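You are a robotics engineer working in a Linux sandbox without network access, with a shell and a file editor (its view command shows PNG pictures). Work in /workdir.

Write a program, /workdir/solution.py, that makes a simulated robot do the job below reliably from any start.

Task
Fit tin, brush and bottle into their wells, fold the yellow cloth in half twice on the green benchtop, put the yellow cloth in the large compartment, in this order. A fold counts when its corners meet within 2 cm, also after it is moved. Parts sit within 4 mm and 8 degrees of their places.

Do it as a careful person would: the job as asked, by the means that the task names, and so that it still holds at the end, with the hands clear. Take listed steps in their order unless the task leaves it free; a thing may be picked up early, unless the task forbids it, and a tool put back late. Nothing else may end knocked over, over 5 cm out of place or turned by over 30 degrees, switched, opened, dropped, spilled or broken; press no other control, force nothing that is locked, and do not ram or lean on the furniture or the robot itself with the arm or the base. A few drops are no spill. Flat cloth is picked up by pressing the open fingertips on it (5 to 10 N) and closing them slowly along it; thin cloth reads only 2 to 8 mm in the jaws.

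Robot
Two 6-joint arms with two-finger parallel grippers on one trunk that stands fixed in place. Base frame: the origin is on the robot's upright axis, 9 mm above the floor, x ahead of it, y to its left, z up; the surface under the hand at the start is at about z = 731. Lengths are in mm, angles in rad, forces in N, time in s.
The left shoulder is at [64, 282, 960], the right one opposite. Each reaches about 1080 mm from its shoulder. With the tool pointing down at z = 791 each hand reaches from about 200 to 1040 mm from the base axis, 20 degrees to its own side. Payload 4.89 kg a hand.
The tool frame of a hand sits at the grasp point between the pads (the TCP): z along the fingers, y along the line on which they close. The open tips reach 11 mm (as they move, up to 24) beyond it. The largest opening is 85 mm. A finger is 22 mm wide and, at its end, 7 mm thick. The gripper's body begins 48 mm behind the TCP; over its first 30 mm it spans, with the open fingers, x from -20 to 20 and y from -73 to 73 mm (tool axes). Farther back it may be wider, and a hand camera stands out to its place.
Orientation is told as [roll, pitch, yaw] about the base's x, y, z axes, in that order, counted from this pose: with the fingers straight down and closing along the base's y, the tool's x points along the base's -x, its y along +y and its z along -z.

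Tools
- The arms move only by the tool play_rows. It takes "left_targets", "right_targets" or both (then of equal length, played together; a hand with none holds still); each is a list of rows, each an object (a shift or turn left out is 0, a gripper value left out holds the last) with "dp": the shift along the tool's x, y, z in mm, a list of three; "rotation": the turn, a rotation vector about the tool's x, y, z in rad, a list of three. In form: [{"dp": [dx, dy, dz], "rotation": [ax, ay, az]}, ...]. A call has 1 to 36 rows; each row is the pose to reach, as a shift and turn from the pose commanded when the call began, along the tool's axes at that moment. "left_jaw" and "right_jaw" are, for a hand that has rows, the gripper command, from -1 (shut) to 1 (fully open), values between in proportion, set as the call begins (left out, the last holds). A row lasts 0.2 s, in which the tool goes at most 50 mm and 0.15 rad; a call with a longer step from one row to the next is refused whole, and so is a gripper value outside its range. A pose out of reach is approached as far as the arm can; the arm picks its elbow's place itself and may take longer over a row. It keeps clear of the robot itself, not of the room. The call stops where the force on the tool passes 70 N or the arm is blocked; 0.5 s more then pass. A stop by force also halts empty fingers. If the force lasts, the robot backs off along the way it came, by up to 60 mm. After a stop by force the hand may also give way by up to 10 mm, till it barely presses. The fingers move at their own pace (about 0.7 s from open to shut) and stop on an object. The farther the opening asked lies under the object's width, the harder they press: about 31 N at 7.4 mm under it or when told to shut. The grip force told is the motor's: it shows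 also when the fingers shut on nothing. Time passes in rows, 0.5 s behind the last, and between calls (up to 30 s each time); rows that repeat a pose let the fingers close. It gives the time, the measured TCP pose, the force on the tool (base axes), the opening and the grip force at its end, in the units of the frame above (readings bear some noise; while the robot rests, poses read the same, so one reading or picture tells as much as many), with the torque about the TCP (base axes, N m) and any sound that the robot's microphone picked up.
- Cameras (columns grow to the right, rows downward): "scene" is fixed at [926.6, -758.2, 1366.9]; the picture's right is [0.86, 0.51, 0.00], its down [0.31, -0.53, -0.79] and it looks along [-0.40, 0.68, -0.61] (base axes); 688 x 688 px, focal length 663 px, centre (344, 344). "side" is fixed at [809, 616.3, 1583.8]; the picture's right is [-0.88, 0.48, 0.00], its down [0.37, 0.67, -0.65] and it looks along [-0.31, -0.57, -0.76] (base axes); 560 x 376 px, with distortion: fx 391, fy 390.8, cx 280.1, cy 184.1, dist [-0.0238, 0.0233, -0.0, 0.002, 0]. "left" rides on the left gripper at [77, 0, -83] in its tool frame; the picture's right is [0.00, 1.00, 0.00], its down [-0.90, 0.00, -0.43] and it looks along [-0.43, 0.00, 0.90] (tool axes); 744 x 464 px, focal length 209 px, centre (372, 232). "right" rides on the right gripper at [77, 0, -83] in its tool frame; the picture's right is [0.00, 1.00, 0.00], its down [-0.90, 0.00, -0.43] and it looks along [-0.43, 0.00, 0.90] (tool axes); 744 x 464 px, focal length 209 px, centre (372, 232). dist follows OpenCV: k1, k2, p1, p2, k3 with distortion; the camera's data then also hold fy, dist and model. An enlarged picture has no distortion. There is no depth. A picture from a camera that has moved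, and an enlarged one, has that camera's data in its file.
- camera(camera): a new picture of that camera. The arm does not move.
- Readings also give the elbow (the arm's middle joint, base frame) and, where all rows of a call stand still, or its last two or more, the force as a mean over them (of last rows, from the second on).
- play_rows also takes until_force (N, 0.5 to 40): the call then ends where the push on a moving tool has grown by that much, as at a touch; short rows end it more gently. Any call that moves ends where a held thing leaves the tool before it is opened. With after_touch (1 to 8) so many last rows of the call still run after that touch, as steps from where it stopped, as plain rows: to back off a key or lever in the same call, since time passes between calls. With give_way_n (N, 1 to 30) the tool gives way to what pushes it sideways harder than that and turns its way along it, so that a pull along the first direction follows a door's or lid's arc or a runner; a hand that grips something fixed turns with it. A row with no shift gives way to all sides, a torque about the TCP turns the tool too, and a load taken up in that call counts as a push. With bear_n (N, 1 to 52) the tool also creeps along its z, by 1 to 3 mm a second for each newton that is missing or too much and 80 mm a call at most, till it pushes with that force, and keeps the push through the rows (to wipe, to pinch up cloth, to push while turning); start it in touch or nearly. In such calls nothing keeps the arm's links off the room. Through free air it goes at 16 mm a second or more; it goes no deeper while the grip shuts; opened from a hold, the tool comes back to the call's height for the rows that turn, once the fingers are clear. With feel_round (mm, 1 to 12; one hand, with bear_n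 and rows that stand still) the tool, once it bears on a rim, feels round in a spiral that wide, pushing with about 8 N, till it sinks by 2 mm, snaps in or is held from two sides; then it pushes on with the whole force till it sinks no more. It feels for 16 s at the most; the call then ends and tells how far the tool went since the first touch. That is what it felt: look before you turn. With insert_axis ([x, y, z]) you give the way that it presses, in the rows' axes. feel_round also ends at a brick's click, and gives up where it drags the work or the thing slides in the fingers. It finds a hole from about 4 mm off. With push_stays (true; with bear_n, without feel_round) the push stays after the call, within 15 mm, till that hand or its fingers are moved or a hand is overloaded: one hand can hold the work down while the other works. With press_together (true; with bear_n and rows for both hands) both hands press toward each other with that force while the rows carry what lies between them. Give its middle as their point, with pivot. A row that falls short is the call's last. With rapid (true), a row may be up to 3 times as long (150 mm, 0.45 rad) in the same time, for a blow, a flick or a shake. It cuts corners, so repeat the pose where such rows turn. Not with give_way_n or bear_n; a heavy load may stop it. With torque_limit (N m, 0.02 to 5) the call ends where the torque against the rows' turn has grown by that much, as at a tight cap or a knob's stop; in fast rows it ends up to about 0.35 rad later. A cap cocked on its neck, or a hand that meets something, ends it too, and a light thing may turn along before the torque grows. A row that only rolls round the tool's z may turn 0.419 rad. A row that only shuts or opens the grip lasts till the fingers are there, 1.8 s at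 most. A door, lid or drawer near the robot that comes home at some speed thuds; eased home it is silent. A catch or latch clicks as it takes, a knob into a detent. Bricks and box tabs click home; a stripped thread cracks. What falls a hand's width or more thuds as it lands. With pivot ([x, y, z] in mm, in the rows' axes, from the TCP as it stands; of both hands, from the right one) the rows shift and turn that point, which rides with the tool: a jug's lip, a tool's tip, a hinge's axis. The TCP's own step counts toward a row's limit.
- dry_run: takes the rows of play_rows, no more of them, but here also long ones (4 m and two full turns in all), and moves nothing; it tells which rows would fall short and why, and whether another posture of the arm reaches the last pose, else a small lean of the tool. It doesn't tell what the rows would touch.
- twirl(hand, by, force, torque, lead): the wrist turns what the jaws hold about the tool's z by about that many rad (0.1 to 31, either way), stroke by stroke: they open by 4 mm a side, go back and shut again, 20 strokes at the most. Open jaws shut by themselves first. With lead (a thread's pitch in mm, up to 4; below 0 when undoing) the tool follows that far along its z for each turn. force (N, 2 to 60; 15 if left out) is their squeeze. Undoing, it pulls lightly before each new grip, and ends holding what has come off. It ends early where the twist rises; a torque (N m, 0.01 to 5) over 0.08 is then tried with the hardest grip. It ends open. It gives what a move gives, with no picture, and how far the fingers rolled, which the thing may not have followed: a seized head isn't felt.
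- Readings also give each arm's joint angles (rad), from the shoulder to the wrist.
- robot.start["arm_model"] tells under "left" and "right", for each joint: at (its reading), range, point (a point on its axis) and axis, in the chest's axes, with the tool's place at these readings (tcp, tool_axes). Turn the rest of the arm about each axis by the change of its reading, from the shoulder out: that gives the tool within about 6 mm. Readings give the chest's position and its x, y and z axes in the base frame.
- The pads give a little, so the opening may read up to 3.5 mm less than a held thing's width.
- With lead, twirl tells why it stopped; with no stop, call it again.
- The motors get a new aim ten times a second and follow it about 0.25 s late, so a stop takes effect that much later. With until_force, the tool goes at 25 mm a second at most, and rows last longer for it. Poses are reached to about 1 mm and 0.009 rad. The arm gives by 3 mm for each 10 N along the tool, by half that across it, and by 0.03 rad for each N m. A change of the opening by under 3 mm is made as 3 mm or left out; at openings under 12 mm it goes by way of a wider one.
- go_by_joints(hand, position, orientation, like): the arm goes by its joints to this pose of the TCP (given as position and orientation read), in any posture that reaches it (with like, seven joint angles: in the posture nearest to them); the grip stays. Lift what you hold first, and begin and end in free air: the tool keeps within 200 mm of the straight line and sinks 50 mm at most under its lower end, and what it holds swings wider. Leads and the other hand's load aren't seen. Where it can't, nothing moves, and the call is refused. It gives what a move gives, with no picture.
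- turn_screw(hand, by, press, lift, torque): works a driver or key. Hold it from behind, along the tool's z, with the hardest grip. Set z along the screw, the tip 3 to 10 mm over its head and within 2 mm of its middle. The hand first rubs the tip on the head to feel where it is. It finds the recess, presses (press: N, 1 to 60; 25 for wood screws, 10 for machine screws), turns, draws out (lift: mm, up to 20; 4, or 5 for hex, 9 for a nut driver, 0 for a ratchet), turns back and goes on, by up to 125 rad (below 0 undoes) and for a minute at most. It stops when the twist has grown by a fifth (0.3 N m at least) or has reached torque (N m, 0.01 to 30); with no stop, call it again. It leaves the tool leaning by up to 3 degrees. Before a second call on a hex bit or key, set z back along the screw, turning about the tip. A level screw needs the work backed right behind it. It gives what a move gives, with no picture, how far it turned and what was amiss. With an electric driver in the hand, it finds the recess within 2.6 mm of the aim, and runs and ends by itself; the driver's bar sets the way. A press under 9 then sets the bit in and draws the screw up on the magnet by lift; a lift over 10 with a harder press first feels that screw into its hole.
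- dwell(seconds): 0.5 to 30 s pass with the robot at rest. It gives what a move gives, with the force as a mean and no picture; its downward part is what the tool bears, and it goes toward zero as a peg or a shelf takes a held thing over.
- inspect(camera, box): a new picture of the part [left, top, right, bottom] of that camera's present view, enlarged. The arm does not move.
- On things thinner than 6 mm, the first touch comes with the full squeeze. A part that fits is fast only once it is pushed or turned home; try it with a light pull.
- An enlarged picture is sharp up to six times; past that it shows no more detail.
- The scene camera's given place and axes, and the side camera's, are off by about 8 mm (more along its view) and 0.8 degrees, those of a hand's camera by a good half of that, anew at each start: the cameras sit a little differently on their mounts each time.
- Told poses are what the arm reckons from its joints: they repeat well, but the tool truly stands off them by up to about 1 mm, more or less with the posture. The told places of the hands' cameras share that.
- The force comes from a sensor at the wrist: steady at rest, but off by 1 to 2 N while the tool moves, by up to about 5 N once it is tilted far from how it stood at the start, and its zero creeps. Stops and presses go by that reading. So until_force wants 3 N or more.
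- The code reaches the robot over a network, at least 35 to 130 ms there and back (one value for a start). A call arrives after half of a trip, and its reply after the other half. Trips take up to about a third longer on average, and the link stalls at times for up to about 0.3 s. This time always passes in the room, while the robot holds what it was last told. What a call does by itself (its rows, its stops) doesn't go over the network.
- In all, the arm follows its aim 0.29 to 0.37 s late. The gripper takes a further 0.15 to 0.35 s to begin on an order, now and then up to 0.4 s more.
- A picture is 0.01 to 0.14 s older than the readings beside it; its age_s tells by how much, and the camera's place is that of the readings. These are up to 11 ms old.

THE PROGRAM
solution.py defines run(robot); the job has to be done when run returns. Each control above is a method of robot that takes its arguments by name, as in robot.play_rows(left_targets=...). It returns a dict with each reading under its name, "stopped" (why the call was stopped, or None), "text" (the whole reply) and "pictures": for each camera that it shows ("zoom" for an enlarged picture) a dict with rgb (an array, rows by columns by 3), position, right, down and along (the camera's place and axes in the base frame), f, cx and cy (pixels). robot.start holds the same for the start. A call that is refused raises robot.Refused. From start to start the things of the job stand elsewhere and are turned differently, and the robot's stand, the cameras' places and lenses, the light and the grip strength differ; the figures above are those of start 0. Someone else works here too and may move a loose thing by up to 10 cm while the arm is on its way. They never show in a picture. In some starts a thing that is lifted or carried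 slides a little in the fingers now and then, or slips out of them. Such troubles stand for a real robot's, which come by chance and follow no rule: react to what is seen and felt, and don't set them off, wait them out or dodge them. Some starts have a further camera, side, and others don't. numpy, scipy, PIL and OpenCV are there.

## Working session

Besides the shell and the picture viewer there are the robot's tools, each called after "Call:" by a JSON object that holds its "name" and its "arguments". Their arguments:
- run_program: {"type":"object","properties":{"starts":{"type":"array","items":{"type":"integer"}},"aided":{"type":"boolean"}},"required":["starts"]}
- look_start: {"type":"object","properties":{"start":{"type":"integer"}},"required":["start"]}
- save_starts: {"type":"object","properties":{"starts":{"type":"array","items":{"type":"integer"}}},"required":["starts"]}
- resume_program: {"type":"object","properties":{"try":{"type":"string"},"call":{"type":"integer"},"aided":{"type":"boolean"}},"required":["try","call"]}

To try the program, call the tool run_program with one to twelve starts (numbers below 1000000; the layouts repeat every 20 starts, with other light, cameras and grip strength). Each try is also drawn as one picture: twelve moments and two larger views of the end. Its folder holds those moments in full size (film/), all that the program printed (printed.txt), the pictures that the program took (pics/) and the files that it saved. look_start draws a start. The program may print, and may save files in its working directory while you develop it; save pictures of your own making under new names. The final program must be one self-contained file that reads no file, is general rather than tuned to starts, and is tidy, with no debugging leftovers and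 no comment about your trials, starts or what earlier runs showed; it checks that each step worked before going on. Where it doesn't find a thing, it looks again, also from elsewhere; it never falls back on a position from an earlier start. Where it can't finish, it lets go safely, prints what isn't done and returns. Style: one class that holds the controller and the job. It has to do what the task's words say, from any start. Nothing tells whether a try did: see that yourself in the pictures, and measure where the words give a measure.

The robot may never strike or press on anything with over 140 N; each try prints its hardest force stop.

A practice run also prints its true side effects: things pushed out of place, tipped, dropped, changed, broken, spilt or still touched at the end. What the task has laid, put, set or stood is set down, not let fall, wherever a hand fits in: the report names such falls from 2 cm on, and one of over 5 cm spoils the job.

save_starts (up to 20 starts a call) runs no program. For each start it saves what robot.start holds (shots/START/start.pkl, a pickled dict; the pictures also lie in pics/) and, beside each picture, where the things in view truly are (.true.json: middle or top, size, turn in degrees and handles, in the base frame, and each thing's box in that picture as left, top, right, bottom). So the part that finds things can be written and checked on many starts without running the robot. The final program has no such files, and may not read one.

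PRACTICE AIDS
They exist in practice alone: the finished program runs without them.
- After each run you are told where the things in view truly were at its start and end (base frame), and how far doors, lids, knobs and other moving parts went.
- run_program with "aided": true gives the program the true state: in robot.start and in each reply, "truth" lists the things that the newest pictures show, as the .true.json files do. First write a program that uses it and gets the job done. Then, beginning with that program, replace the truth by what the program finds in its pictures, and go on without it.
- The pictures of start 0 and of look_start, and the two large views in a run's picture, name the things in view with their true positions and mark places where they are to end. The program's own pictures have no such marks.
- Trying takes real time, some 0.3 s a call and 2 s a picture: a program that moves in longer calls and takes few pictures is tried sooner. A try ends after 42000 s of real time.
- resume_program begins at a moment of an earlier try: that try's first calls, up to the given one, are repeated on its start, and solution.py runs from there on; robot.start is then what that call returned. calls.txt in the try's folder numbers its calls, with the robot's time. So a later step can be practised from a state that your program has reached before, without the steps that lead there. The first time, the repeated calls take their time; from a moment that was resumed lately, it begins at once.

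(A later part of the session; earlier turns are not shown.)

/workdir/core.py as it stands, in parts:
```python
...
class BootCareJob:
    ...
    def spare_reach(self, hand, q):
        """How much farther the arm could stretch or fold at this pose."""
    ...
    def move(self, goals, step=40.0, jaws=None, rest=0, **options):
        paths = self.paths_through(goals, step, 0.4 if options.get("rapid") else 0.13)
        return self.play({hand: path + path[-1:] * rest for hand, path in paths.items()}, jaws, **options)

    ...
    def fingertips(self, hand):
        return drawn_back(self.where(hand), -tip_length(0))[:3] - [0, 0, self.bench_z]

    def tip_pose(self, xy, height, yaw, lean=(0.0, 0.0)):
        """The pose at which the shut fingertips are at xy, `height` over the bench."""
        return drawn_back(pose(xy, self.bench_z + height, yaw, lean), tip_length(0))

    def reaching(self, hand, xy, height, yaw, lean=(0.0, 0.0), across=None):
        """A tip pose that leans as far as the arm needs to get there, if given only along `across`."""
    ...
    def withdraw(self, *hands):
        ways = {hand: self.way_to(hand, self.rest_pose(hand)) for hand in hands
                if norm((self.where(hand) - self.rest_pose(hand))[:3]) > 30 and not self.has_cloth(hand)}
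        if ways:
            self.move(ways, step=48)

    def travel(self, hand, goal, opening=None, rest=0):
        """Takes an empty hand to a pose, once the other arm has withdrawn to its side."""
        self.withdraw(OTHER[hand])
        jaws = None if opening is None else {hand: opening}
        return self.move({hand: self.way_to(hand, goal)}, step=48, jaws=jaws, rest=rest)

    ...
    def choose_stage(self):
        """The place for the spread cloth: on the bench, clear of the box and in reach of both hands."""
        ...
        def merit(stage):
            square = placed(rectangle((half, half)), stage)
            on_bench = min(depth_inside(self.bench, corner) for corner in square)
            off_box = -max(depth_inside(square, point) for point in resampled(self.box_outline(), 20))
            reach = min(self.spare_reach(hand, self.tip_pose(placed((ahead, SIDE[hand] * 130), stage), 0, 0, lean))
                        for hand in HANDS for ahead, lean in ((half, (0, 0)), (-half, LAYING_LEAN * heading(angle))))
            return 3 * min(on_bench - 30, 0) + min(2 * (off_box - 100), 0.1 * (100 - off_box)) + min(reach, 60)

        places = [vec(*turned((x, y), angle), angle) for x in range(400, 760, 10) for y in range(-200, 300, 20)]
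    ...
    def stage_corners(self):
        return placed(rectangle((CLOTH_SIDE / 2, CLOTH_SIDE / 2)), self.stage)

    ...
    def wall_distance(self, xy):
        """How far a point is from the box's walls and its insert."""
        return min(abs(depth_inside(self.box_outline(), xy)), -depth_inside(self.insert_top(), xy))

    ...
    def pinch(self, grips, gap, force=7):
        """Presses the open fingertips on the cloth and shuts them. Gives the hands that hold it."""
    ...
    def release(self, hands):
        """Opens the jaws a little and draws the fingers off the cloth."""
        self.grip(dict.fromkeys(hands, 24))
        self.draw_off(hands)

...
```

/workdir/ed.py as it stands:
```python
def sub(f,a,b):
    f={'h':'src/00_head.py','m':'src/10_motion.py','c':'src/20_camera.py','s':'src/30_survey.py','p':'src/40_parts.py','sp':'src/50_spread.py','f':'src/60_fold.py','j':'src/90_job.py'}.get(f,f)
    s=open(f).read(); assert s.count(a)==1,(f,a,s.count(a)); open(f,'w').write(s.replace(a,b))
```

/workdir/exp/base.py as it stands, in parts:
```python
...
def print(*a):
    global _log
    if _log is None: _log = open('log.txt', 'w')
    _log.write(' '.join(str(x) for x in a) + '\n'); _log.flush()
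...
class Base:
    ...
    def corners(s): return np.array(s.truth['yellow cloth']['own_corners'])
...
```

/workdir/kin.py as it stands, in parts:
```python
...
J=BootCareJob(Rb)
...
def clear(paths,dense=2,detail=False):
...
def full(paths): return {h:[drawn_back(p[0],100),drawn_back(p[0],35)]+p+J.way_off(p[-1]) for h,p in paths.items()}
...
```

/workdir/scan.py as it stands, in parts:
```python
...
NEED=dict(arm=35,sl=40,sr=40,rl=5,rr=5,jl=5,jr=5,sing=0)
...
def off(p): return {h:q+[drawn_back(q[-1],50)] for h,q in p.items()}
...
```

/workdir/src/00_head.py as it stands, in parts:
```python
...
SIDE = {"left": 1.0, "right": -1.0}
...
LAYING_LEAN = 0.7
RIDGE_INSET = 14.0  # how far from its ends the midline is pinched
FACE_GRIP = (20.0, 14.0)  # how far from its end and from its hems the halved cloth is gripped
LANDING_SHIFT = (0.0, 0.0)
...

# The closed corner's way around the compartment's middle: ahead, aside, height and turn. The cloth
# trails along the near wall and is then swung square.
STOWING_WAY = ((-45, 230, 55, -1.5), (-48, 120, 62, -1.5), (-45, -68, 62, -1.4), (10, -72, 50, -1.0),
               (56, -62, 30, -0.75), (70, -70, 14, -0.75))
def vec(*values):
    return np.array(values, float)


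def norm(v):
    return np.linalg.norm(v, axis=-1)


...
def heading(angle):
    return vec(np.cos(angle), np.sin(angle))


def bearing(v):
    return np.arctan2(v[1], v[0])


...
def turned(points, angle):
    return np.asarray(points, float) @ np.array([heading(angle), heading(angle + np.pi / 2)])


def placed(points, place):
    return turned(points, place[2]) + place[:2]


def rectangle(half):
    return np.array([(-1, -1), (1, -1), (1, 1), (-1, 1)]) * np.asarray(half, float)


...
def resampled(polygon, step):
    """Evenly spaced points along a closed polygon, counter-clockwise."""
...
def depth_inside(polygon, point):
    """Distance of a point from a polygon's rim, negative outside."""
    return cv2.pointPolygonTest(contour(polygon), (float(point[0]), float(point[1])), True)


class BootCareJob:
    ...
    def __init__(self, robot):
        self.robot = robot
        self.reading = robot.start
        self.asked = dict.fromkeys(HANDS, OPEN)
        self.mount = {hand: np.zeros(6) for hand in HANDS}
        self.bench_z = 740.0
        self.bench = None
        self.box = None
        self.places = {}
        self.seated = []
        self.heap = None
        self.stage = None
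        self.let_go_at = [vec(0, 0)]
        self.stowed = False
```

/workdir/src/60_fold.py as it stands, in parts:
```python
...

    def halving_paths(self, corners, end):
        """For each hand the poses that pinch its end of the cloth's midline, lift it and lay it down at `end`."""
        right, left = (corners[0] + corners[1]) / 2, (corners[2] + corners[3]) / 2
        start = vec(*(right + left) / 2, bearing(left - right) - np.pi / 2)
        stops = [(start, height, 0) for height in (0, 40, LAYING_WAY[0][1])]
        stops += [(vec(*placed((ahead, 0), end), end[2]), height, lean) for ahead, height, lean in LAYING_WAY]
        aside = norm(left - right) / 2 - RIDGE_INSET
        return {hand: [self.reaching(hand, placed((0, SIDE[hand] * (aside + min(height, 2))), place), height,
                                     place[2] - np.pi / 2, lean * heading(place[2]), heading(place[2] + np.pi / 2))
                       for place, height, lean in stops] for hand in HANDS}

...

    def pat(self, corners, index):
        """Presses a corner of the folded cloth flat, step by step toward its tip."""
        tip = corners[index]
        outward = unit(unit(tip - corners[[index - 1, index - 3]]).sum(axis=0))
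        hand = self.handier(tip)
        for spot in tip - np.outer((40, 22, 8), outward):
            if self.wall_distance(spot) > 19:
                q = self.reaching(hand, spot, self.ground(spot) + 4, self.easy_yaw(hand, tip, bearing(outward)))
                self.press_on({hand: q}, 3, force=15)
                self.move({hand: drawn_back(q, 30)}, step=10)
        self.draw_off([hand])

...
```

```bash
cd /workdir && python3 - <<'E'
src=open('src/60_fold.py').read()
a=src.index('    def halving_paths'); b=src.index('    def pat(')
new='''    def choose_ridge(self):
        """The place where the cloth's midline is laid: it points away from the robot, with the halves to its
        left. It lies between the arms, as near as bench and box allow."""
        def merit(ridge):
            on_bench = min(depth_inside(self.bench, corner) for corner in placed(HALVED, ridge))
            off_box = min(self.wall_distance(point) for point in resampled(placed(HALVED, ridge), 40))
            return 5 * min(on_bench - 8, 0) + 3 * min(off_box - 110, 0) - norm(ridge[:2] - (570, 70))

        self.ridge = max((vec(x, y, 0.08) for x in range(570, 780, 5) for y in range(30, 200, 10)), key=merit)

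    def halving_paths(self, corners):
        """For each hand the poses that pinch its end of the cloth's midline, lift it and lay it down."""
        near, far = (corners[0] + corners[3]) / 2, (corners[1] + corners[2]) / 2
        start, half = vec(*(near + far) / 2, bearing(far - near)), norm(far - near) / 2 - RIDGE_INSET
        stops = [(start, height, 0) for height in (0, 40, LAYING_WAY[0][1])]
        stops += [(vec(*placed((0, aside), self.ridge), self.ridge[2]), height, lean) for aside, height, lean in LAYING_WAY]
        return {hand: [self.reaching(hand, placed((SIDE[hand] * (half + min(height, 2)), 0), place), height, place[2] + yaw,
                                     turned((0, lean), place[2]), None if height else heading(place[2]))
                       for place, height, lean in stops] for hand, yaw in zip(HANDS, (0, np.pi))}

    def quartering_paths(self, corners, held):
        """For each hand the poses of SCOOPING_WAY and FOLDING_ARC, when the right one holds the halved cloth at `held`."""
        crease = vec(*(corners[2] + corners[3]) / 2, bearing(corners[2] - corners[3]))
        corner, held = turned(np.array([corners[3], held]) - crease[:2], -crease[2])
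        paths = {hand: [] for hand in HANDS}

        def add(hand, xy, height, yaw, lean):
            paths[hand].append(self.reaching(hand, placed(xy, crease), height, crease[2] + yaw, turned(lean, crease[2])))

        for ahead, aside, height, lift, tilt in SCOOPING_WAY:
            add("left", corner + (ahead, aside), height, 0, (SCOOPING_LEAN, 0))
            add("right", held + (lift - 15) * vec(0.35, 0.45), lift, np.pi, (0, tilt))
        grip = corner + FACE_GRIP
        for ahead, up, lean, roll, tilt in FOLDING_ARC:
            shift = (1 + ahead) / 2 * vec(*LANDING_SHIFT)
            add("left", grip * (-ahead, 1) + shift, -up * grip[0], 0, (lean, 0))
            add("right", held * (-ahead, 1) + shift, -up * held[0], (1 - roll) * np.pi, (0, tilt))
        return paths

    def carry_cloth(self, paths, legs):
        """Takes the cloth in both hands along legs (first pose, last pose, step) of their paths. Tells
        whether both held it all the way."""
        return all(all(map(self.has_cloth, HANDS))
                   and self.move({hand: path[first:last] for hand, path in paths.items()}, step, rest=2, rapid=step > 50)
                   for first, last, step in legs) and all(map(self.has_cloth, HANDS))

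    def halve(self, corners):
        """The first fold: pinches up the cloth's midline until both halves hang side by side, and lays
        them down together. The right hand keeps its hold. Tells whether they were laid."""
        paths = self.halving_paths(corners)
        self.withdraw(*HANDS)
        self.pinch({hand: path[0] for hand, path in paths.items()}, 44)
        if not self.carry_cloth(paths, ((1, 2, 8), (2, 4, 20), (4, None, 145))):
            return False
        self.release(["left"])
        return True

    def quarter(self, corners):
        """The second fold: the right hand raises its end of the first crease, the left one slides a finger
        under both layers to their corners, and both turn that half over. Tells whether it was laid."""
        paths, count = self.quartering_paths(corners, self.fingertips("right")[:2]), len(SCOOPING_WAY)
        if not (self.travel("left", paths["left"][0], SCOOPING_GAP)
                and self.move({hand: path[:count] for hand, path in paths.items()}, step=5, rest=1, until_force=10)):
            return False
        self.grip({"left": 0}, rows=7)
        if not self.carry_cloth(paths, ((count, None, 15),)):
            return False
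        self.release(HANDS)
        return True

'''
open('src/60_fold.py','w').write(src[:a]+new+src[b:])
h=open('src/00_head.py').read()
a=h.index('FACE_GRIP ='); b=h.index("# The closed corner's way")
h=h[:a]+'''HALVED = ((-157, -20), (157, -20), (157, 140), (-157, 140))  # the halved cloth, seen from between the fingertips
FACE_GRIP = (27.0, -12.0)  # where it is gripped for the second fold, seen from its near open corner
LANDING_SHIFT = (0.0, 0.0)
MOST_SHORTFALL = 13.5  # how far a layer may end from the rim near corners that are to meet

# The midline's way to its place as the hanging halves are laid down: aside, height and lean.
LAYING_WAY = ((232, 160, 0.35), (112, 100, 0.56), (14, 36, 0.7), (0, 15, 0.7))

# The open jaws' way, seen from the halved cloth's near open corner: ahead, aside and height; then the
# height and lean of the other hand, which raises that end meanwhile.
SCOOPING_LEAN, SCOOPING_GAP = 0.8, 60.0
SCOOPING_WAY = ((-20, -55, 40, 15, 0.7), (0, -62, 25, 75, 0.95), (45, -62, 25, 75, 0.95), (45, -24, 25, 75, 0.95),
                (45, -24, 25, 45, 0.9))

# The fingertips' way around the second crease: ahead and up in lengths of the flap, the left hand's
# lean, the right hand's share of half a turn, and its lean.
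FOLDING_ARC = ((-0.78, 0.36, 0.65, 0.15, 0.95), (-0.4, 0.74, 0.2, 0.35, 1.2), (0.0, 0.95, -0.15, 0.55, 1.2),
               (0.45, 0.8, -0.55, 0.78, 1.1), (0.8, 0.41, -0.7, 0.93, 0.85), (0.93, 0.21, -0.7, 1.0, 0.8),
               (1.0, 0.13, -0.7, 1.0, 0.8))

'''+h[b:]
h=h.replace("        self.stage = None\n","        self.stage = None\n        self.ridge = None\n")
h=h.replace("((-45, 230, 55, -1.5), (-48, 120, 62, -1.5),","((-125, 220, 55, -2.0), (-92, 110, 62, -1.5),")
open('src/00_head.py','w').write(h)
from ed import sub
sub('sp','''            reach = min(self.spare_reach(hand, self.tip_pose(placed((ahead, SIDE[hand] * 130), stage), 0, 0, lean))
                        for hand in HANDS for ahead, lean in ((half, (0, 0)), (-half, LAYING_LEAN * heading(angle))))
''','''            reach = min(self.spare_reach(hand, self.tip_pose(placed((ahead, SIDE[hand] * 130), stage), 0, 0, lean))
                        for hand in HANDS for ahead, lean in ((half, (0, 0)), (-half, LAYING_LEAN * heading(angle))))
            reach = min(reach, self.spare_reach("left", self.tip_pose(placed((half - RIDGE_INSET, 0), stage), 0, 0)))
''')
E
cat src/*.py > core.py; cat > scan3.py <<'E'
from scan import *
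G=[(0.07,469,-289),(0.10,481,-364),(-0.23,455,-327),(0.09,336,-295),(0.23,507,-216),(0.16,321,-280),(-0.21,413,-239),(-0.24,499,-283),(-0.26,520,-210),(0.26,520,-210),(0,520,-210),(-0.26,310,-210),(0.26,310,-210),(0.26,310,-370)]
def show(c): return ' '.join(f'{k}={v:.0f}' for k,v in c.items() if k in NEED and v<NEED[k]+25)+' '+(c['who'] if c['arm']<60 else '')
for a,v0,wall in G:
    T=vec(0,0,a); J.bench=placed(rectangle((345,610))+(v0+345,wall+230),T); J.box=vec(*placed((v0+293,wall-106),T),a)
    J.choose_stage(); J.choose_ridge()
    p1=J.halving_paths(J.stage_corners()); p2=J.quartering_paths(placed(HALVED,J.ridge),placed((-143,0),J.ridge))
    print(a,v0,wall,'stage',J.stage[:2].round(),'ridge',J.ridge[:2],'closed',(turned(J.ridge[:2]-J.box[:2],-a)+(143,-20)).round(),'leans',p1['left'][0][4:].round(2),p1['left'][-1][4:].round(2),p2['left'][-1][4:].round(2),p2['right'][-1][4:].round(2))
    print('      F1',show(clear(full(p1),detail=True)),'| F2',show(clear(off(p2),detail=True)))
E
python3 scan3.py
```

```text
0.07 469 -289 stage [670.  27.] ridge [635.  70.] closed [ 19. 400.] leans [0. 0.] [-0.06  0.7 ] [-0.64 -0.07] [-0.06  0.8 ]
      F1 rl=-3  | F2 arm=20 rl=-2 2.0:knuck-fing
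0.1 481 -364 stage [673.   7.] ridge [645.  70.] closed [ 18. 455.] leans [0. 0.] [-0.02  0.68] [-0.6  -0.08] [-0.06  0.8 ]
      F1 rl=2  | F2 arm=20 rl=-0 2.0:knuck-fing
-0.23 455 -327 stage [664.  29.] ridge [685.  50.] closed [ 51. 618.] leans [0. 0.] [0.13 0.61] [-0.45 -0.13] [-0.06  0.8 ]
      F1 arm=48 rl=9 jr=21 9.0:cam-cam | F2 arm=20 rl=7 2.0:knuck-fing
0.09 336 -295 stage [661.  19.] ridge [570.  70.] closed [ 88. 399.] leans [0. 0.] [-0.06  0.7 ] [-0.7  -0.06] [-0.06  0.8 ]
      F1   | F2 arm=20 sl=36 2.0:knuck-fing
0.23 507 -216 stage [663. 196.] ridge [670.  90.] closed [ 16. 237.] leans [0. 0.] [-0.    0.67] [-0.54 -0.1 ] [-0.06  0.8 ]
      F1 rl=1  | F2 arm=20 rl=-2 2.0:knuck-fing
0.16 321 -280 stage [655.  85.] ridge [570.  70.] closed [103. 344.] leans [0. 0.] [-0.06  0.7 ] [-0.7  -0.06] [-0.06  0.8 ]
      F1   | F2 arm=20 sl=36 2.0:knuck-fing
-0.21 413 -239 stage [617. -29.] ridge [640.  70.] closed [ 48. 527.] leans [0. 0.] [-0.04  0.69] [-0.62 -0.08] [-0.06  0.8 ]
      F1 rl=-0  | F2 arm=20 rl=-1 2.0:knuck-fing
-0.24 499 -283 stage [722.  91.] ridge [730.  30.] closed [ 53. 572.] leans [0. 0.] [0.29 0.54] [-0.3  -0.18] [-0.06  0.8 ]
      F1 arm=32 rl=18 jr=8 9.0:cam-cam | F2 arm=20 rl=12 jr=18 2.0:knuck-fing
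-0.26 520 -210 stage [743.  71.] ridge [760.  40.] closed [ 54. 530.] leans [ 0.02 -0.01] [0.37 0.51] [-0.2 -0.2] [-0.05  0.81]
      F1 arm=26 rl=19 jr=10 9.0:cam-cam | F2 arm=20 rl=18 rr=27 jr=20 2.0:knuck-fing
0.26 520 -210 stage [666. 219.] ridge [675. 130.] closed [ 16. 248.] leans [0. 0.] [-0.06  0.7 ] [-0.54 -0.09] [-0.06  0.8 ]
      F1 rl=1  | F2 arm=20 rl=-1 2.0:knuck-fing
0 520 -210 stage [700.  60.] ridge [695.  70.] closed [ 25. 366.] leans [0. 0.] [0.11 0.63] [-0.43 -0.13] [-0.06  0.8 ]
      F1 arm=50 rl=7 jr=29 9.0:cam-cam | F2 arm=20 rl=8 2.0:knuck-fing
-0.26 310 -210 stage [611. -38.] ridge [570.  70.] closed [ 73. 510.] leans [0. 0.] [-0.06  0.7 ] [-0.7  -0.06] [-0.06  0.8 ]
      F1   | F2 arm=20 sl=36 2.0:knuck-fing
0.26 310 -210 stage [637. 211.] ridge [570.  90.] closed [114. 236.] leans [0. 0.] [-0.06  0.7 ] [-0.7  -0.06] [-0.06  0.8 ]
      F1   | F2 arm=20 sl=31 2.0:knuck-fing
0.26 310 -370 stage [625.  63.] ridge [570.  70.] closed [109. 377.] leans [0. 0.] [-0.06  0.7 ] [-0.7  -0.06] [-0.06  0.8 ]
      F1   | F2 arm=20 sl=36 2.0:knuck-fing
```

```bash
cd /workdir && wc -l src/*.py && cat src/00_head.py src/10_motion.py
```

```text
  182 src/00_head.py
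  151 src/10_motion.py
  147 src/20_camera.py
  134 src/30_survey.py
  327 src/40_parts.py
  301 src/50_spread.py
  183 src/60_fold.py
   50 src/90_job.py
 1475 total
"""Packs a boot-care box: tin, brush and bottle go into their wells, then the yellow cloth is
spread, folded in half twice and laid into the large compartment.

Lengths are in mm, angles in rad. A hand's pose is [x, y, z, yaw, lean_x, lean_y]: the fingers
point down, leaning toward the horizontal vector `lean` by its length. A place on the bench is
[x, y, angle].
"""
import cv2
import numpy as np
from scipy import ndimage
from scipy.optimize import least_squares
from scipy.spatial.transform import Rotation

HANDS = ("left", "right")
SIDE = {"left": 1.0, "right": -1.0}
OTHER = {"left": "right", "right": "left"}
OPEN = 85.0
BENCH_AREA = ((700.0, 0.0), (450.0, 900.0))  # middle and half size of the area in which things are looked for

# The box, measured from the middle of its insert: first toward the insert's outer long side,
# then along the insert toward the tin's well.
INSERT_HALF = (40.0, 103.0)
INSERT_HEIGHT, FLOOR_HEIGHT = 28.0, 4.0
BOX_MIDDLE, BOX_HALF = (-103.0, 0.0), (146.0, 106.0)
COMPARTMENT_MIDDLE, COMPARTMENT_HALF = (-143.0, 0.0), 102.0
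WELL_DEPTH = 10.0

# half: half length and half width of the outline seen from above, which lies at `outline_z`;
# width: across the jaws; tips: height of the fingertips over the part's foot while it is held.
PARTS = {
    "tin": dict(half=(28.0, 28.0), outline_z=21.5, height=25.0, width=56.0, tips=13.5,
                well=68.0, well_half=(29.0, 29.0)),
    "brush": dict(half=(40.0, 17.0), outline_z=22.0, height=28.0, width=34.0, tips=13.0,
                  well=-12.0, well_half=(18.0, 41.0)),
    "bottle": dict(half=(10.0, 10.0), outline_z=61.5, height=66.0, width=30.0, tips=18.0,
                   well=-81.0, well_half=(16.0, 16.0)),
}
# The same for parts that have fallen over, with the quarter turns that set them upright.
FALLEN = {
    "tin": dict(outline_z=23.0, height=25.0, width=56.0, tips=6.0, turns=2),
    "brush": dict(outline_z=32.0, height=34.0, width=80.0, tips=6.0, turns=1),
    "bottle": dict(outline_z=22.0, height=30.0, width=30.0, tips=6.0, turns=1),
}
CARRYING_HEIGHT = 18.0

HEAP_HEIGHT = 85.0
CLOTH_SIDE = 305.0
LAYING_LEAN = 0.7
RIDGE_INSET = 14.0  # how far from its ends the midline is pinched
HALVED = ((-157, -20), (157, -20), (157, 140), (-157, 140))  # the halved cloth, seen from between the fingertips
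FACE_GRIP = (27.0, -12.0)  # where it is gripped for the second fold, seen from its near open corner
LANDING_SHIFT = (0.0, 0.0)
MOST_SHORTFALL = 13.5  # how far a layer may end from the rim near corners that are to meet

# The midline's way to its place as the hanging halves are laid down: aside, height and lean.
LAYING_WAY = ((232, 160, 0.35), (112, 100, 0.56), (14, 36, 0.7), (0, 15, 0.7))

# The open jaws' way, seen from the halved cloth's near open corner: ahead, aside and height; then the
# height and lean of the other hand, which raises that end meanwhile.
SCOOPING_LEAN, SCOOPING_GAP = 0.8, 60.0
SCOOPING_WAY = ((-20, -55, 40, 15, 0.7), (0, -62, 25, 75, 0.95), (45, -62, 25, 75, 0.95), (45, -24, 25, 75, 0.95),
                (45, -24, 25, 45, 0.9))

# The fingertips' way around the second crease: ahead and up in lengths of the flap, the left hand's
# lean, the right hand's share of half a turn, and its lean.
FOLDING_ARC = ((-0.78, 0.36, 0.65, 0.15, 0.95), (-0.4, 0.74, 0.2, 0.35, 1.2), (0.0, 0.95, -0.15, 0.55, 1.2),
               (0.45, 0.8, -0.55, 0.78, 1.1), (0.8, 0.41, -0.7, 0.93, 0.85), (0.93, 0.21, -0.7, 1.0, 0.8),
               (1.0, 0.13, -0.7, 1.0, 0.8))

# The closed corner's way around the compartment's middle: ahead, aside, height and turn. The cloth
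# trails along the near wall and is then swung square.
STOWING_WAY = ((-125, 220, 55, -2.0), (-92, 110, 62, -1.5), (-45, -68, 62, -1.4), (10, -72, 50, -1.0),
               (56, -62, 30, -0.75), (70, -70, 14, -0.75))


def vec(*values):
    return np.array(values, float)


def norm(v):
    return np.linalg.norm(v, axis=-1)


def unit(v):
    return np.asarray(v, float) / np.maximum(norm(v), 1e-9)[..., None]


def heading(angle):
    return vec(np.cos(angle), np.sin(angle))


def bearing(v):
    return np.arctan2(v[1], v[0])


def wrap(angle, period=2 * np.pi):
    return (angle + period / 2) % period - period / 2


def turned(points, angle):
    return np.asarray(points, float) @ np.array([heading(angle), heading(angle + np.pi / 2)])


def placed(points, place):
    return turned(points, place[2]) + place[:2]


def rectangle(half):
    return np.array([(-1, -1), (1, -1), (1, 1), (-1, 1)]) * np.asarray(half, float)


def pose(xy, z, yaw=0.0, lean=(0.0, 0.0)):
    return vec(xy[0], xy[1], z, yaw, lean[0], lean[1])


def at_height(q, z):
    return pose(q, z, q[3], q[4:])


def drawn_back(q, distance):
    """The pose moved against the direction in which its fingers point."""
    return q - np.append(distance * tool_axes(q)[:, 2], np.zeros(3))


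def tool_axes(q):
    turn = Rotation.from_rotvec([q[5], -q[4], 0]) * Rotation.from_rotvec([0, 0, q[3]])
    return turn.as_matrix() @ np.diag([-1.0, 1.0, -1.0])


def tip_length(opening):
    """How far the fingertips reach beyond the grasp point at this opening."""
    return np.interp(opening, [0, 20, 40, 60, 85], [23.8, 24.1, 22.3, 18.8, 10.8])


def contour(points):
    return np.ascontiguousarray(points, np.float32)


def extent(points):
    """The middle, the short side and the long side of the smallest rectangle around the points."""
    corners = np.float64(cv2.boxPoints(cv2.minAreaRect(contour(points))))
    return corners.mean(axis=0), *sorted((corners[1] - corners[0], corners[2] - corners[1]), key=norm)


def area_around(points, margin):
    return (points.max(axis=0) + points.min(axis=0)) / 2, np.ptp(points, axis=0) / 2 + margin


def resampled(polygon, step):
    """Evenly spaced points along a closed polygon, counter-clockwise."""
    if cv2.contourArea(contour(polygon), oriented=True) < 0:
        polygon = polygon[::-1]
    ring = np.vstack([polygon, polygon[:1]])
    along = np.append(0, np.cumsum(norm(np.diff(ring, axis=0))))
    marks = np.arange(0, along[-1] - step / 2, step)
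    return np.column_stack([np.interp(marks, along, coordinate) for coordinate in ring.T])


def depth_inside(polygon, point):
    """Distance of a point from a polygon's rim, negative outside."""
    return cv2.pointPolygonTest(contour(polygon), (float(point[0]), float(point[1])), True)


class BootCareJob:
    """The controller and the job. A step that cannot be finished raises RuntimeError."""

    def __init__(self, robot):
        self.robot = robot
        self.reading = robot.start
        self.asked = dict.fromkeys(HANDS, OPEN)
        self.mount = {hand: np.zeros(6) for hand in HANDS}
        self.bench_z = 740.0
        self.bench = None
        self.box = None
        self.places = {}
        self.seated = []
        self.heap = None
        self.stage = None
        self.ridge = None
        self.let_go_at = [vec(0, 0)]
        self.stowed = False

    # ------------------------------------------------------------------ arms

    def where(self, hand):
        """The measured pose; its yaw is counted along the wrist's own range of turn."""
        turn = Rotation.from_euler("xyz", self.reading[hand + "_orientation"]).as_matrix()
        lean = unit(-turn[:2, 2]) * np.arccos(np.clip(turn[2, 2], -1, 1))
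        ahead = Rotation.from_rotvec([-lean[1], lean[0], 0]).apply(turn[:, 0])
        joints = self.reading[hand + "_joint angles"]
        rough = SIDE[hand] * (joints[6] - joints[0])
        position = self.reading[hand + "_position"]
        return pose(position, position[2], rough + wrap(bearing(ahead) - rough), lean)

    def opening(self, hand):
        return self.reading[hand + "_width"]

    def arm_base(self, hand):
        return vec(*self.robot.start["arm_model"][hand]["point"][0][:2])

    def arm_bearing(self, hand, xy):
        """The direction in which the arm stretches when its wrist stands over xy."""
        away = xy[:2] - self.arm_base(hand)
        return bearing(away) + SIDE[hand] * np.arcsin(134 / max(norm(away), 135))

    def spare_reach(self, hand, q):
        """How much farther the arm could stretch or fold at this pose."""
        along = tool_axes(q)[:, 2]
        wrist = q[:3] - 242 * along
        angle = self.arm_bearing(hand, wrist)
        wrist = wrist - 100 * unit(np.cross([*heading(angle + np.pi / 2), 0], -along))
        out = (wrist[:2] - self.arm_base(hand)) @ heading(angle)
        stretch = np.hypot(out, wrist[2] - 960)
        return min(805 - stretch, stretch - 220, out - 80)

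    def handier(self, xy):
        return max(HANDS, key=lambda hand: self.spare_reach(hand, self.tip_pose(xy, 0, 0)))

    def easy_yaw(self, hand, xy, yaw, period=np.pi):
        """Of the yaws that equal `yaw` up to `period`, the one that twists the wrist least."""
        straight = self.arm_bearing(hand, xy)
        return straight + wrap(yaw - straight, period)

    def rows_for(self, hand, path):
        start, rows, turn = self.where(hand), [], np.zeros(3)
        axes = tool_axes(start)
        for q in path:
            short = Rotation.from_matrix(axes.T @ tool_axes(q)).as_rotvec()
            turn = min(short, short - 2 * np.pi * unit(short), key=lambda way: norm(way - turn))
            rows.append(dict(dp=(axes.T @ (q[:3] - start[:3])).tolist(), rotation=turn.tolist()))
        return rows

    def play(self, paths, jaws=None, **options):
        """Plays lists of poses, one pose a row; tells whether all of them ran."""
        self.asked.update(jaws or {})
        for first in range(0, max(max(map(len, paths.values())) - 1, 1), 35):
            call = {hand + "_targets": self.rows_for(hand, path[first:first + 36]) for hand, path in paths.items()}
            for hand, opening in (jaws or {}).items():
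                call[hand + "_jaw"] = float(np.clip(2 * opening / OPEN - 1, -1, 1))
            try:
                self.reading = self.robot.play_rows(**call, **options)
            except self.robot.Refused:  # the arm fell short of the rows before these
                return False
            if self.reading["stopped"]:
                return False
        return True

    def paths_through(self, goals, step, turn_step):
        """For each hand the poses, at most `step` apart, that lead through its goals in step with the other."""
        ways = np.array([np.vstack([self.where(hand), goal]) for hand, goal in goals.items()]).swapaxes(0, 1)
        rows = []
        for start, end in zip(ways, ways[1:]):
            change = end - start
            turn = abs(change[:, 3]) + norm(change[:, 4:])
            count = int(np.ceil(max(norm(change[:, :3]).max() / step, turn.max() / turn_step, 1)))
            rows += [start + change * (i + 1) / count for i in range(count)]
        return {hand: [row[i] for row in rows] for i, hand in enumerate(goals)}

    def move(self, goals, step=40.0, jaws=None, rest=0, **options):
        paths = self.paths_through(goals, step, 0.4 if options.get("rapid") else 0.13)
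        return self.play({hand: path + path[-1:] * rest for hand, path in paths.items()}, jaws, **options)

    def can_move(self, goals):
        """Whether the arms get through these poses without meeting a limit or each other."""
        paths = self.paths_through(goals, 120, 0.4)
        reply = self.robot.dry_run(**{hand + "_targets": self.rows_for(hand, path[:36]) for hand, path in paths.items()})
        return "fall short" not in reply["text"]

    def fingertips(self, hand):
        return drawn_back(self.where(hand), -tip_length(0))[:3] - [0, 0, self.bench_z]

    def tip_pose(self, xy, height, yaw, lean=(0.0, 0.0)):
        """The pose at which the shut fingertips are at xy, `height` over the bench."""
        return drawn_back(pose(xy, self.bench_z + height, yaw, lean), tip_length(0))

    def reaching(self, hand, xy, height, yaw, lean=(0.0, 0.0), across=None):
        """A tip pose that leans as far as the arm needs to get there, if given only along `across`."""
        outward = unit(xy - self.arm_base(hand))
        if across is not None:
            outward = across * np.sign(across @ outward)
        straight = self.arm_bearing(hand, xy)
        yaw = straight + np.clip(yaw - straight, -2.8, 2.8)
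        for more in np.arange(0, 1.0 if across is None else 0.35, 0.02):
            q = self.tip_pose(xy, height, yaw, lean + more * outward)
            if self.spare_reach(hand, q) > 15:
                break
        return q

    def settle(self, hand, goal):
        """Goes to a pose and corrects what is left of the error."""
        for _ in range(3):
            free = self.move({hand: goal}, step=20, rest=1, until_force=8)
            error = self.where(hand) - goal
            if not free or (norm(error[:2]) < 0.35 and abs(error[3:]).max() < 0.007):
                break

    def grip(self, jaws, rows=5, **options):
        return self.play({hand: [self.where(hand)] * rows for hand in jaws}, jaws, **options)

    def touch_down(self, hand, lowest, force=4.0, step=4.0):
        """Lowers the hand until it touches something; tells whether it did."""
        return not self.move({hand: at_height(self.where(hand), lowest)}, step, until_force=force)

    def rise(self, hand, height, step=40.0):
        here = self.where(hand)
        if here[2] < self.bench_z + height - 3:
            return self.move({hand: at_height(here, self.bench_z + height)}, step)
        return True

    def rest_pose(self, hand):
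        outward = SIDE[hand] * 0.7
        xy = self.arm_base(hand) + 450 * heading(outward)
        return pose(xy, self.bench_z + 280, self.arm_bearing(hand, xy))

    def way_to(self, hand, goal):
        """Poses that lead an empty hand to a goal over everything that stands on the bench."""
        here, safe = self.where(hand), self.bench_z + 130
        if norm(goal[:2] - here[:2]) < 12:
            return [here, here, goal]
        return [at_height(here, max(here[2], safe)), at_height(goal, max(goal[2], safe)), goal]

    def withdraw(self, *hands):
        ways = {hand: self.way_to(hand, self.rest_pose(hand)) for hand in hands
                if norm((self.where(hand) - self.rest_pose(hand))[:3]) > 30 and not self.has_cloth(hand)}
        if ways:
            self.move(ways, step=48)

    def travel(self, hand, goal, opening=None, rest=0):
        """Takes an empty hand to a pose, once the other arm has withdrawn to its side."""
        self.withdraw(OTHER[hand])
        jaws = None if opening is None else {hand: opening}
        return self.move({hand: self.way_to(hand, goal)}, step=48, jaws=jaws, rest=rest)
```

```bash
cd /workdir && cat src/60_fold.py src/90_job.py
```

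```text
    # ------------------------------------------------------- folding the cloth

    def choose_ridge(self):
        """The place where the cloth's midline is laid: it points away from the robot, with the halves to its
        left. It lies between the arms, as near as bench and box allow."""
        def merit(ridge):
            on_bench = min(depth_inside(self.bench, corner) for corner in placed(HALVED, ridge))
            off_box = min(self.wall_distance(point) for point in resampled(placed(HALVED, ridge), 40))
            return 5 * min(on_bench - 8, 0) + 3 * min(off_box - 110, 0) - norm(ridge[:2] - (570, 70))

        self.ridge = max((vec(x, y, 0.08) for x in range(570, 780, 5) for y in range(30, 200, 10)), key=merit)

    def halving_paths(self, corners):
        """For each hand the poses that pinch its end of the cloth's midline, lift it and lay it down."""
        near, far = (corners[0] + corners[3]) / 2, (corners[1] + corners[2]) / 2
        start, half = vec(*(near + far) / 2, bearing(far - near)), norm(far - near) / 2 - RIDGE_INSET
        stops = [(start, height, 0) for height in (0, 40, LAYING_WAY[0][1])]
        stops += [(vec(*placed((0, aside), self.ridge), self.ridge[2]), height, lean) for aside, height, lean in LAYING_WAY]
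        return {hand: [self.reaching(hand, placed((SIDE[hand] * (half + min(height, 2)), 0), place), height, place[2] + yaw,
                                     turned((0, lean), place[2]), None if height else heading(place[2]))
                       for place, height, lean in stops] for hand, yaw in zip(HANDS, (0, np.pi))}

    def quartering_paths(self, corners, held):
        """For each hand the poses of SCOOPING_WAY and FOLDING_ARC, when the right one holds the halved cloth at `held`."""
        crease = vec(*(corners[2] + corners[3]) / 2, bearing(corners[2] - corners[3]))
        corner, held = turned(np.array([corners[3], held]) - crease[:2], -crease[2])
        paths = {hand: [] for hand in HANDS}

        def add(hand, xy, height, yaw, lean):
            paths[hand].append(self.reaching(hand, placed(xy, crease), height, crease[2] + yaw, turned(lean, crease[2])))

        for ahead, aside, height, lift, tilt in SCOOPING_WAY:
            add("left", corner + (ahead, aside), height, 0, (SCOOPING_LEAN, 0))
            add("right", held + (lift - 15) * vec(0.35, 0.45), lift, np.pi, (0, tilt))
        grip = corner + FACE_GRIP
        for ahead, up, lean, roll, tilt in FOLDING_ARC:
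            shift = (1 + ahead) / 2 * vec(*LANDING_SHIFT)
            add("left", grip * (-ahead, 1) + shift, -up * grip[0], 0, (lean, 0))
            add("right", held * (-ahead, 1) + shift, -up * held[0], (1 - roll) * np.pi, (0, tilt))
        return paths

    def carry_cloth(self, paths, legs):
        """Takes the cloth in both hands along legs (first pose, last pose, step) of their paths. Tells
        whether both held it all the way."""
        return all(all(map(self.has_cloth, HANDS))
                   and self.move({hand: path[first:last] for hand, path in paths.items()}, step, rest=2, rapid=step > 50)
                   for first, last, step in legs) and all(map(self.has_cloth, HANDS))

    def halve(self, corners):
        """The first fold: pinches up the cloth's midline until both halves hang side by side, and lays
        them down together. The right hand keeps its hold. Tells whether they were laid."""
        paths = self.halving_paths(corners)
        self.withdraw(*HANDS)
        self.pinch({hand: path[0] for hand, path in paths.items()}, 44)
        if not self.carry_cloth(paths, ((1, 2, 8), (2, 4, 20), (4, None, 145))):
            return False
        self.release(["left"])
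        return True

    def quarter(self, corners):
        """The second fold: the right hand raises its end of the first crease, the left one slides a finger
        under both layers to their corners, and both turn that half over. Tells whether it was laid."""
        paths, count = self.quartering_paths(corners, self.fingertips("right")[:2]), len(SCOOPING_WAY)
        if not (self.travel("left", paths["left"][0], SCOOPING_GAP)
                and self.move({hand: path[:count] for hand, path in paths.items()}, step=5, rest=1, until_force=10)):
            return False
        self.grip({"left": 0}, rows=7)
        if not self.carry_cloth(paths, ((count, None, 15),)):
            return False
        self.release(HANDS)
        return True

    def pat(self, corners, index):
        """Presses a corner of the folded cloth flat, step by step toward its tip."""
        tip = corners[index]
        outward = unit(unit(tip - corners[[index - 1, index - 3]]).sum(axis=0))
        hand = self.handier(tip)
        for spot in tip - np.outer((40, 22, 8), outward):
            if self.wall_distance(spot) > 19:
                q = self.reaching(hand, spot, self.ground(spot) + 4, self.easy_yaw(hand, tip, bearing(outward)))
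                self.press_on({hand: q}, 3, force=15)
                self.move({hand: drawn_back(q, 30)}, step=10)
        self.draw_off([hand])

    def layer_edges(self, view, outline):
        """Points along the edges of layers that show within the cloth's outline: thin straight lines
        that stand out from its weave."""
        cell = 0.5
        colours, points = self.plan_view(view, *area_around(outline, 5), self.bench_z + 3, cell)
        depth = ndimage.distance_transform_edt(self.region(outline, points)) * cell
        shade, inside = np.log(colours[..., 0] + colours[..., 1]), np.float32(depth > 2)
        smooth = cv2.GaussianBlur(shade * inside, (0, 0), 3) / (cv2.GaussianBlur(inside, (0, 0), 3) + 1e-6)
        offsets, lines = np.dstack(np.mgrid[-20:21, -20:21]) * cell, np.zeros(depth.shape, bool)
        for angle in np.arange(0, np.pi, np.pi / 18):
            across, along = np.moveaxis(turned(offsets, angle), -1, 0)
            bell = np.exp(-(across / 0.8) ** 2 / 2 - (along / 4.0) ** 2 / 2)
            strength = np.hypot(*(cv2.filter2D(inside * (shade - smooth), -1, np.float32(bell * wave(1.6 * across)))
                                  for wave in (np.cos, np.sin)))
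            lines |= strength > 6 * np.median(strength[depth > 4])
        edges = self.blobs(lines & (depth > 4), points, least=8)
        return np.vstack([outline] + [edge for edge in edges if cv2.minEnclosingCircle(edge)[1] > 8])

    def pull(self, pin, way, distance):
        """One fingertip pins the lower layers beside the top one while the closing jaws draw that along."""
        hand, across = self.handier(pin), turned(way, np.pi / 2)
        yaw = self.easy_yaw(hand, pin, bearing(across))
        self.press_on({hand: self.reaching(hand, pin - 35 * way, 4, yaw, -0.02 * way, across)}, 70, force=6)
        steps = int(distance / 6) + 1
        for opening in np.linspace(70, 70 - distance, steps + 1)[1:]:
            self.move({hand: self.where(hand) + pose(way * distance / steps / 2, 0)}, jaws={hand: opening}, rest=2, bear_n=6)
        self.draw_off([hand])

    def judge_fold(self, fold, outline, view):
        """The folded cloth's corners; by how much it is too wide or out of shape; and, near its open
        corners, the point where a layer falls shortest of the rim."""
        corners, stray = self.cloth_corners(outline)
        widths = norm(corners[fold["targets"]] - corners[fold["carried"]])
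        width = max(widths.mean(), *(widths[np.isin(fold["targets"], fold["open_corners"])] - 1))
        edges = self.layer_edges(view, outline)
        depths = np.array([depth_inside(corners, point) for point in edges])
        near = norm(edges[:, None] - corners[fold["open_corners"]]).min(axis=1) < 60
        excess = max(2 * (width - fold["widest"]), 144 - widths.min(), stray - 17, depths.max() - 48)
        return corners, excess, edges[np.argmax(depths * near)]

    def true_up(self, fold, expected, leeway):
        """Checks a fold and draws a short top layer out. Gives the corners if they meet, else None."""
        for pulls_left in (3, 2, 1, 0):
            corners, excess, shortest = self.judge_fold(fold, *self.see_cloth(expected))
            shortfall = depth_inside(corners, shortest)
            if max(excess, shortfall - MOST_SHORTFALL) < leeway:
                return corners
            if not (pulls_left and MOST_SHORTFALL < shortfall < 35 and excess < 12):
                return None
            rim = resampled(corners, 0.5)
            way = unit(rim[norm(rim - shortest).argmin()] - shortest)
            corner = corners[norm(corners - shortest).argmin()]
            along = unit(shortest + shortfall * way - corner)
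            self.pull(corner + 27 * along - 9 * way, way, shortfall)
            expected = corners

    def fold_twice(self, expected, leeway):
        """Spreads the cloth and folds it. Gives the corners of the packet, or None if it came out badly."""
        made, corners = 0, self.spread(expected)
        for _ in range(5):
            if corners is None or made == len(FOLDS):
                return corners
            made += self.fold_over(FOLDS[made], corners)
            corners = self.true_up(FOLDS[made - 1], corners, leeway) if made else self.spread(corners)
        return None

    def draw_in(self, closed, outward):
        """Takes the folded cloth by its closed corner and draws it over the rim into the large compartment.
        Gives the place where it let go."""
        hold, middle = closed - 11 * outward, vec(*placed(COMPARTMENT_MIDDLE, self.box), self.box[2])
        yaw = self.easy_yaw("right", hold, bearing(outward), 2 * np.pi)
        way = [self.tip_pose(placed((ahead, aside), middle), height, yaw + wrap(self.box[2] + turn - yaw))
               for ahead, aside, height, turn in STOWING_WAY]
        aside = turned(hold - middle[:2], -middle[2])[1]
        passed = sum(stop[1] > aside - 20 for stop in STOWING_WAY[:3])
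        if self.pinch({"right": self.tip_pose(hold, self.ground(hold), yaw)}, 46):
            if self.move({"right": [self.tip_pose(hold, 48, yaw)] + way[passed:3]}, step=15):
                self.move({"right": way[3:]}, step=15, until_force=8)
        hold = self.fingertips("right")[:2]
        self.release(["right"])
        return hold

    def stow(self, corners, leeway):
        """Puts the folded cloth into the large compartment. Tells whether it lies there with its corners met."""
        closed, outward = corners[0], unit(corners[0] - corners[2])
        for _ in range(4):
            if self.wall_distance(closed - 11 * outward) < 32:
                break
            hold = self.draw_in(closed, outward)
            self.measure_box()
            outline, view = self.see_cloth(corners + hold - corners[0])
            reach = abs(turned(outline - self.box[:2], -self.box[2]) - COMPARTMENT_MIDDLE).max(axis=1)
            if reach.max() < COMPARTMENT_HALF + 5 and np.sum(reach > COMPARTMENT_HALF - 3) < 10:
                corners, excess, shortest = self.judge_fold(FOLDS[-1], outline, view)
                return max(excess - 7, depth_inside(corners, shortest) - MOST_SHORTFALL - 1.5) < leeway
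            closed = min((outline[i] for i, _ in self.cloth_tips(outline)), key=lambda tip: norm(tip - hold), default=hold)
            outward = unit(closed - outline.mean(axis=0))
        return False

    # ------------------------------------------------------------------- job

    def pack_cloth(self):
        """Folds and stows the cloth; one whose corners do not meet is opened and folded afresh."""
        self.choose_stage()
        for attempt in range(12):
            leeway = np.clip(attempt - 3, 0, 3)
            corners = self.fold_twice(self.stage_corners() if attempt else self.heap, leeway)
            if corners is not None:
                self.measure_box()
                self.stowed = self.stow(corners, leeway)
                if self.stowed:
                    return
            self.shake_out()
        raise RuntimeError("the cloth's corners would not meet")

    def pack_parts(self):
        """Fits the parts that are not in their wells, in their order."""
        self.seated = [name for name in self.seated if self.sits_in_well(name)]
        for name in PARTS:
            if name not in self.seated:
                self.fit_into_well(name)

    def clear_hands(self):
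        """Sets down whatever is still held and takes both hands off the bench."""
        for hand in HANDS:
            if self.asked[hand] == 0 and self.opening(hand) > 1:
                self.touch_down(hand, self.bench_z + 25)
                self.let_go(hand)
        for hand in HANDS:
            self.withdraw(hand)

    def run(self):
        try:
            self.survey()
            self.pack_parts()
            self.pack_parts()  # a later part may have jolted an earlier one
            self.pack_cloth()
            self.pack_parts()
        except (RuntimeError, self.robot.Refused) as trouble:
            undone = [f"fitting the {name} into its well" for name in PARTS if name not in self.seated]
            undone += [] if self.stowed else ["folding the cloth twice", "putting it into the large compartment"]
            print(f"Stopped, as {trouble}. Not done: {', '.join(undone)}.")
        finally:
            self.clear_hands()


def run(robot):
    BootCareJob(robot).run()
```

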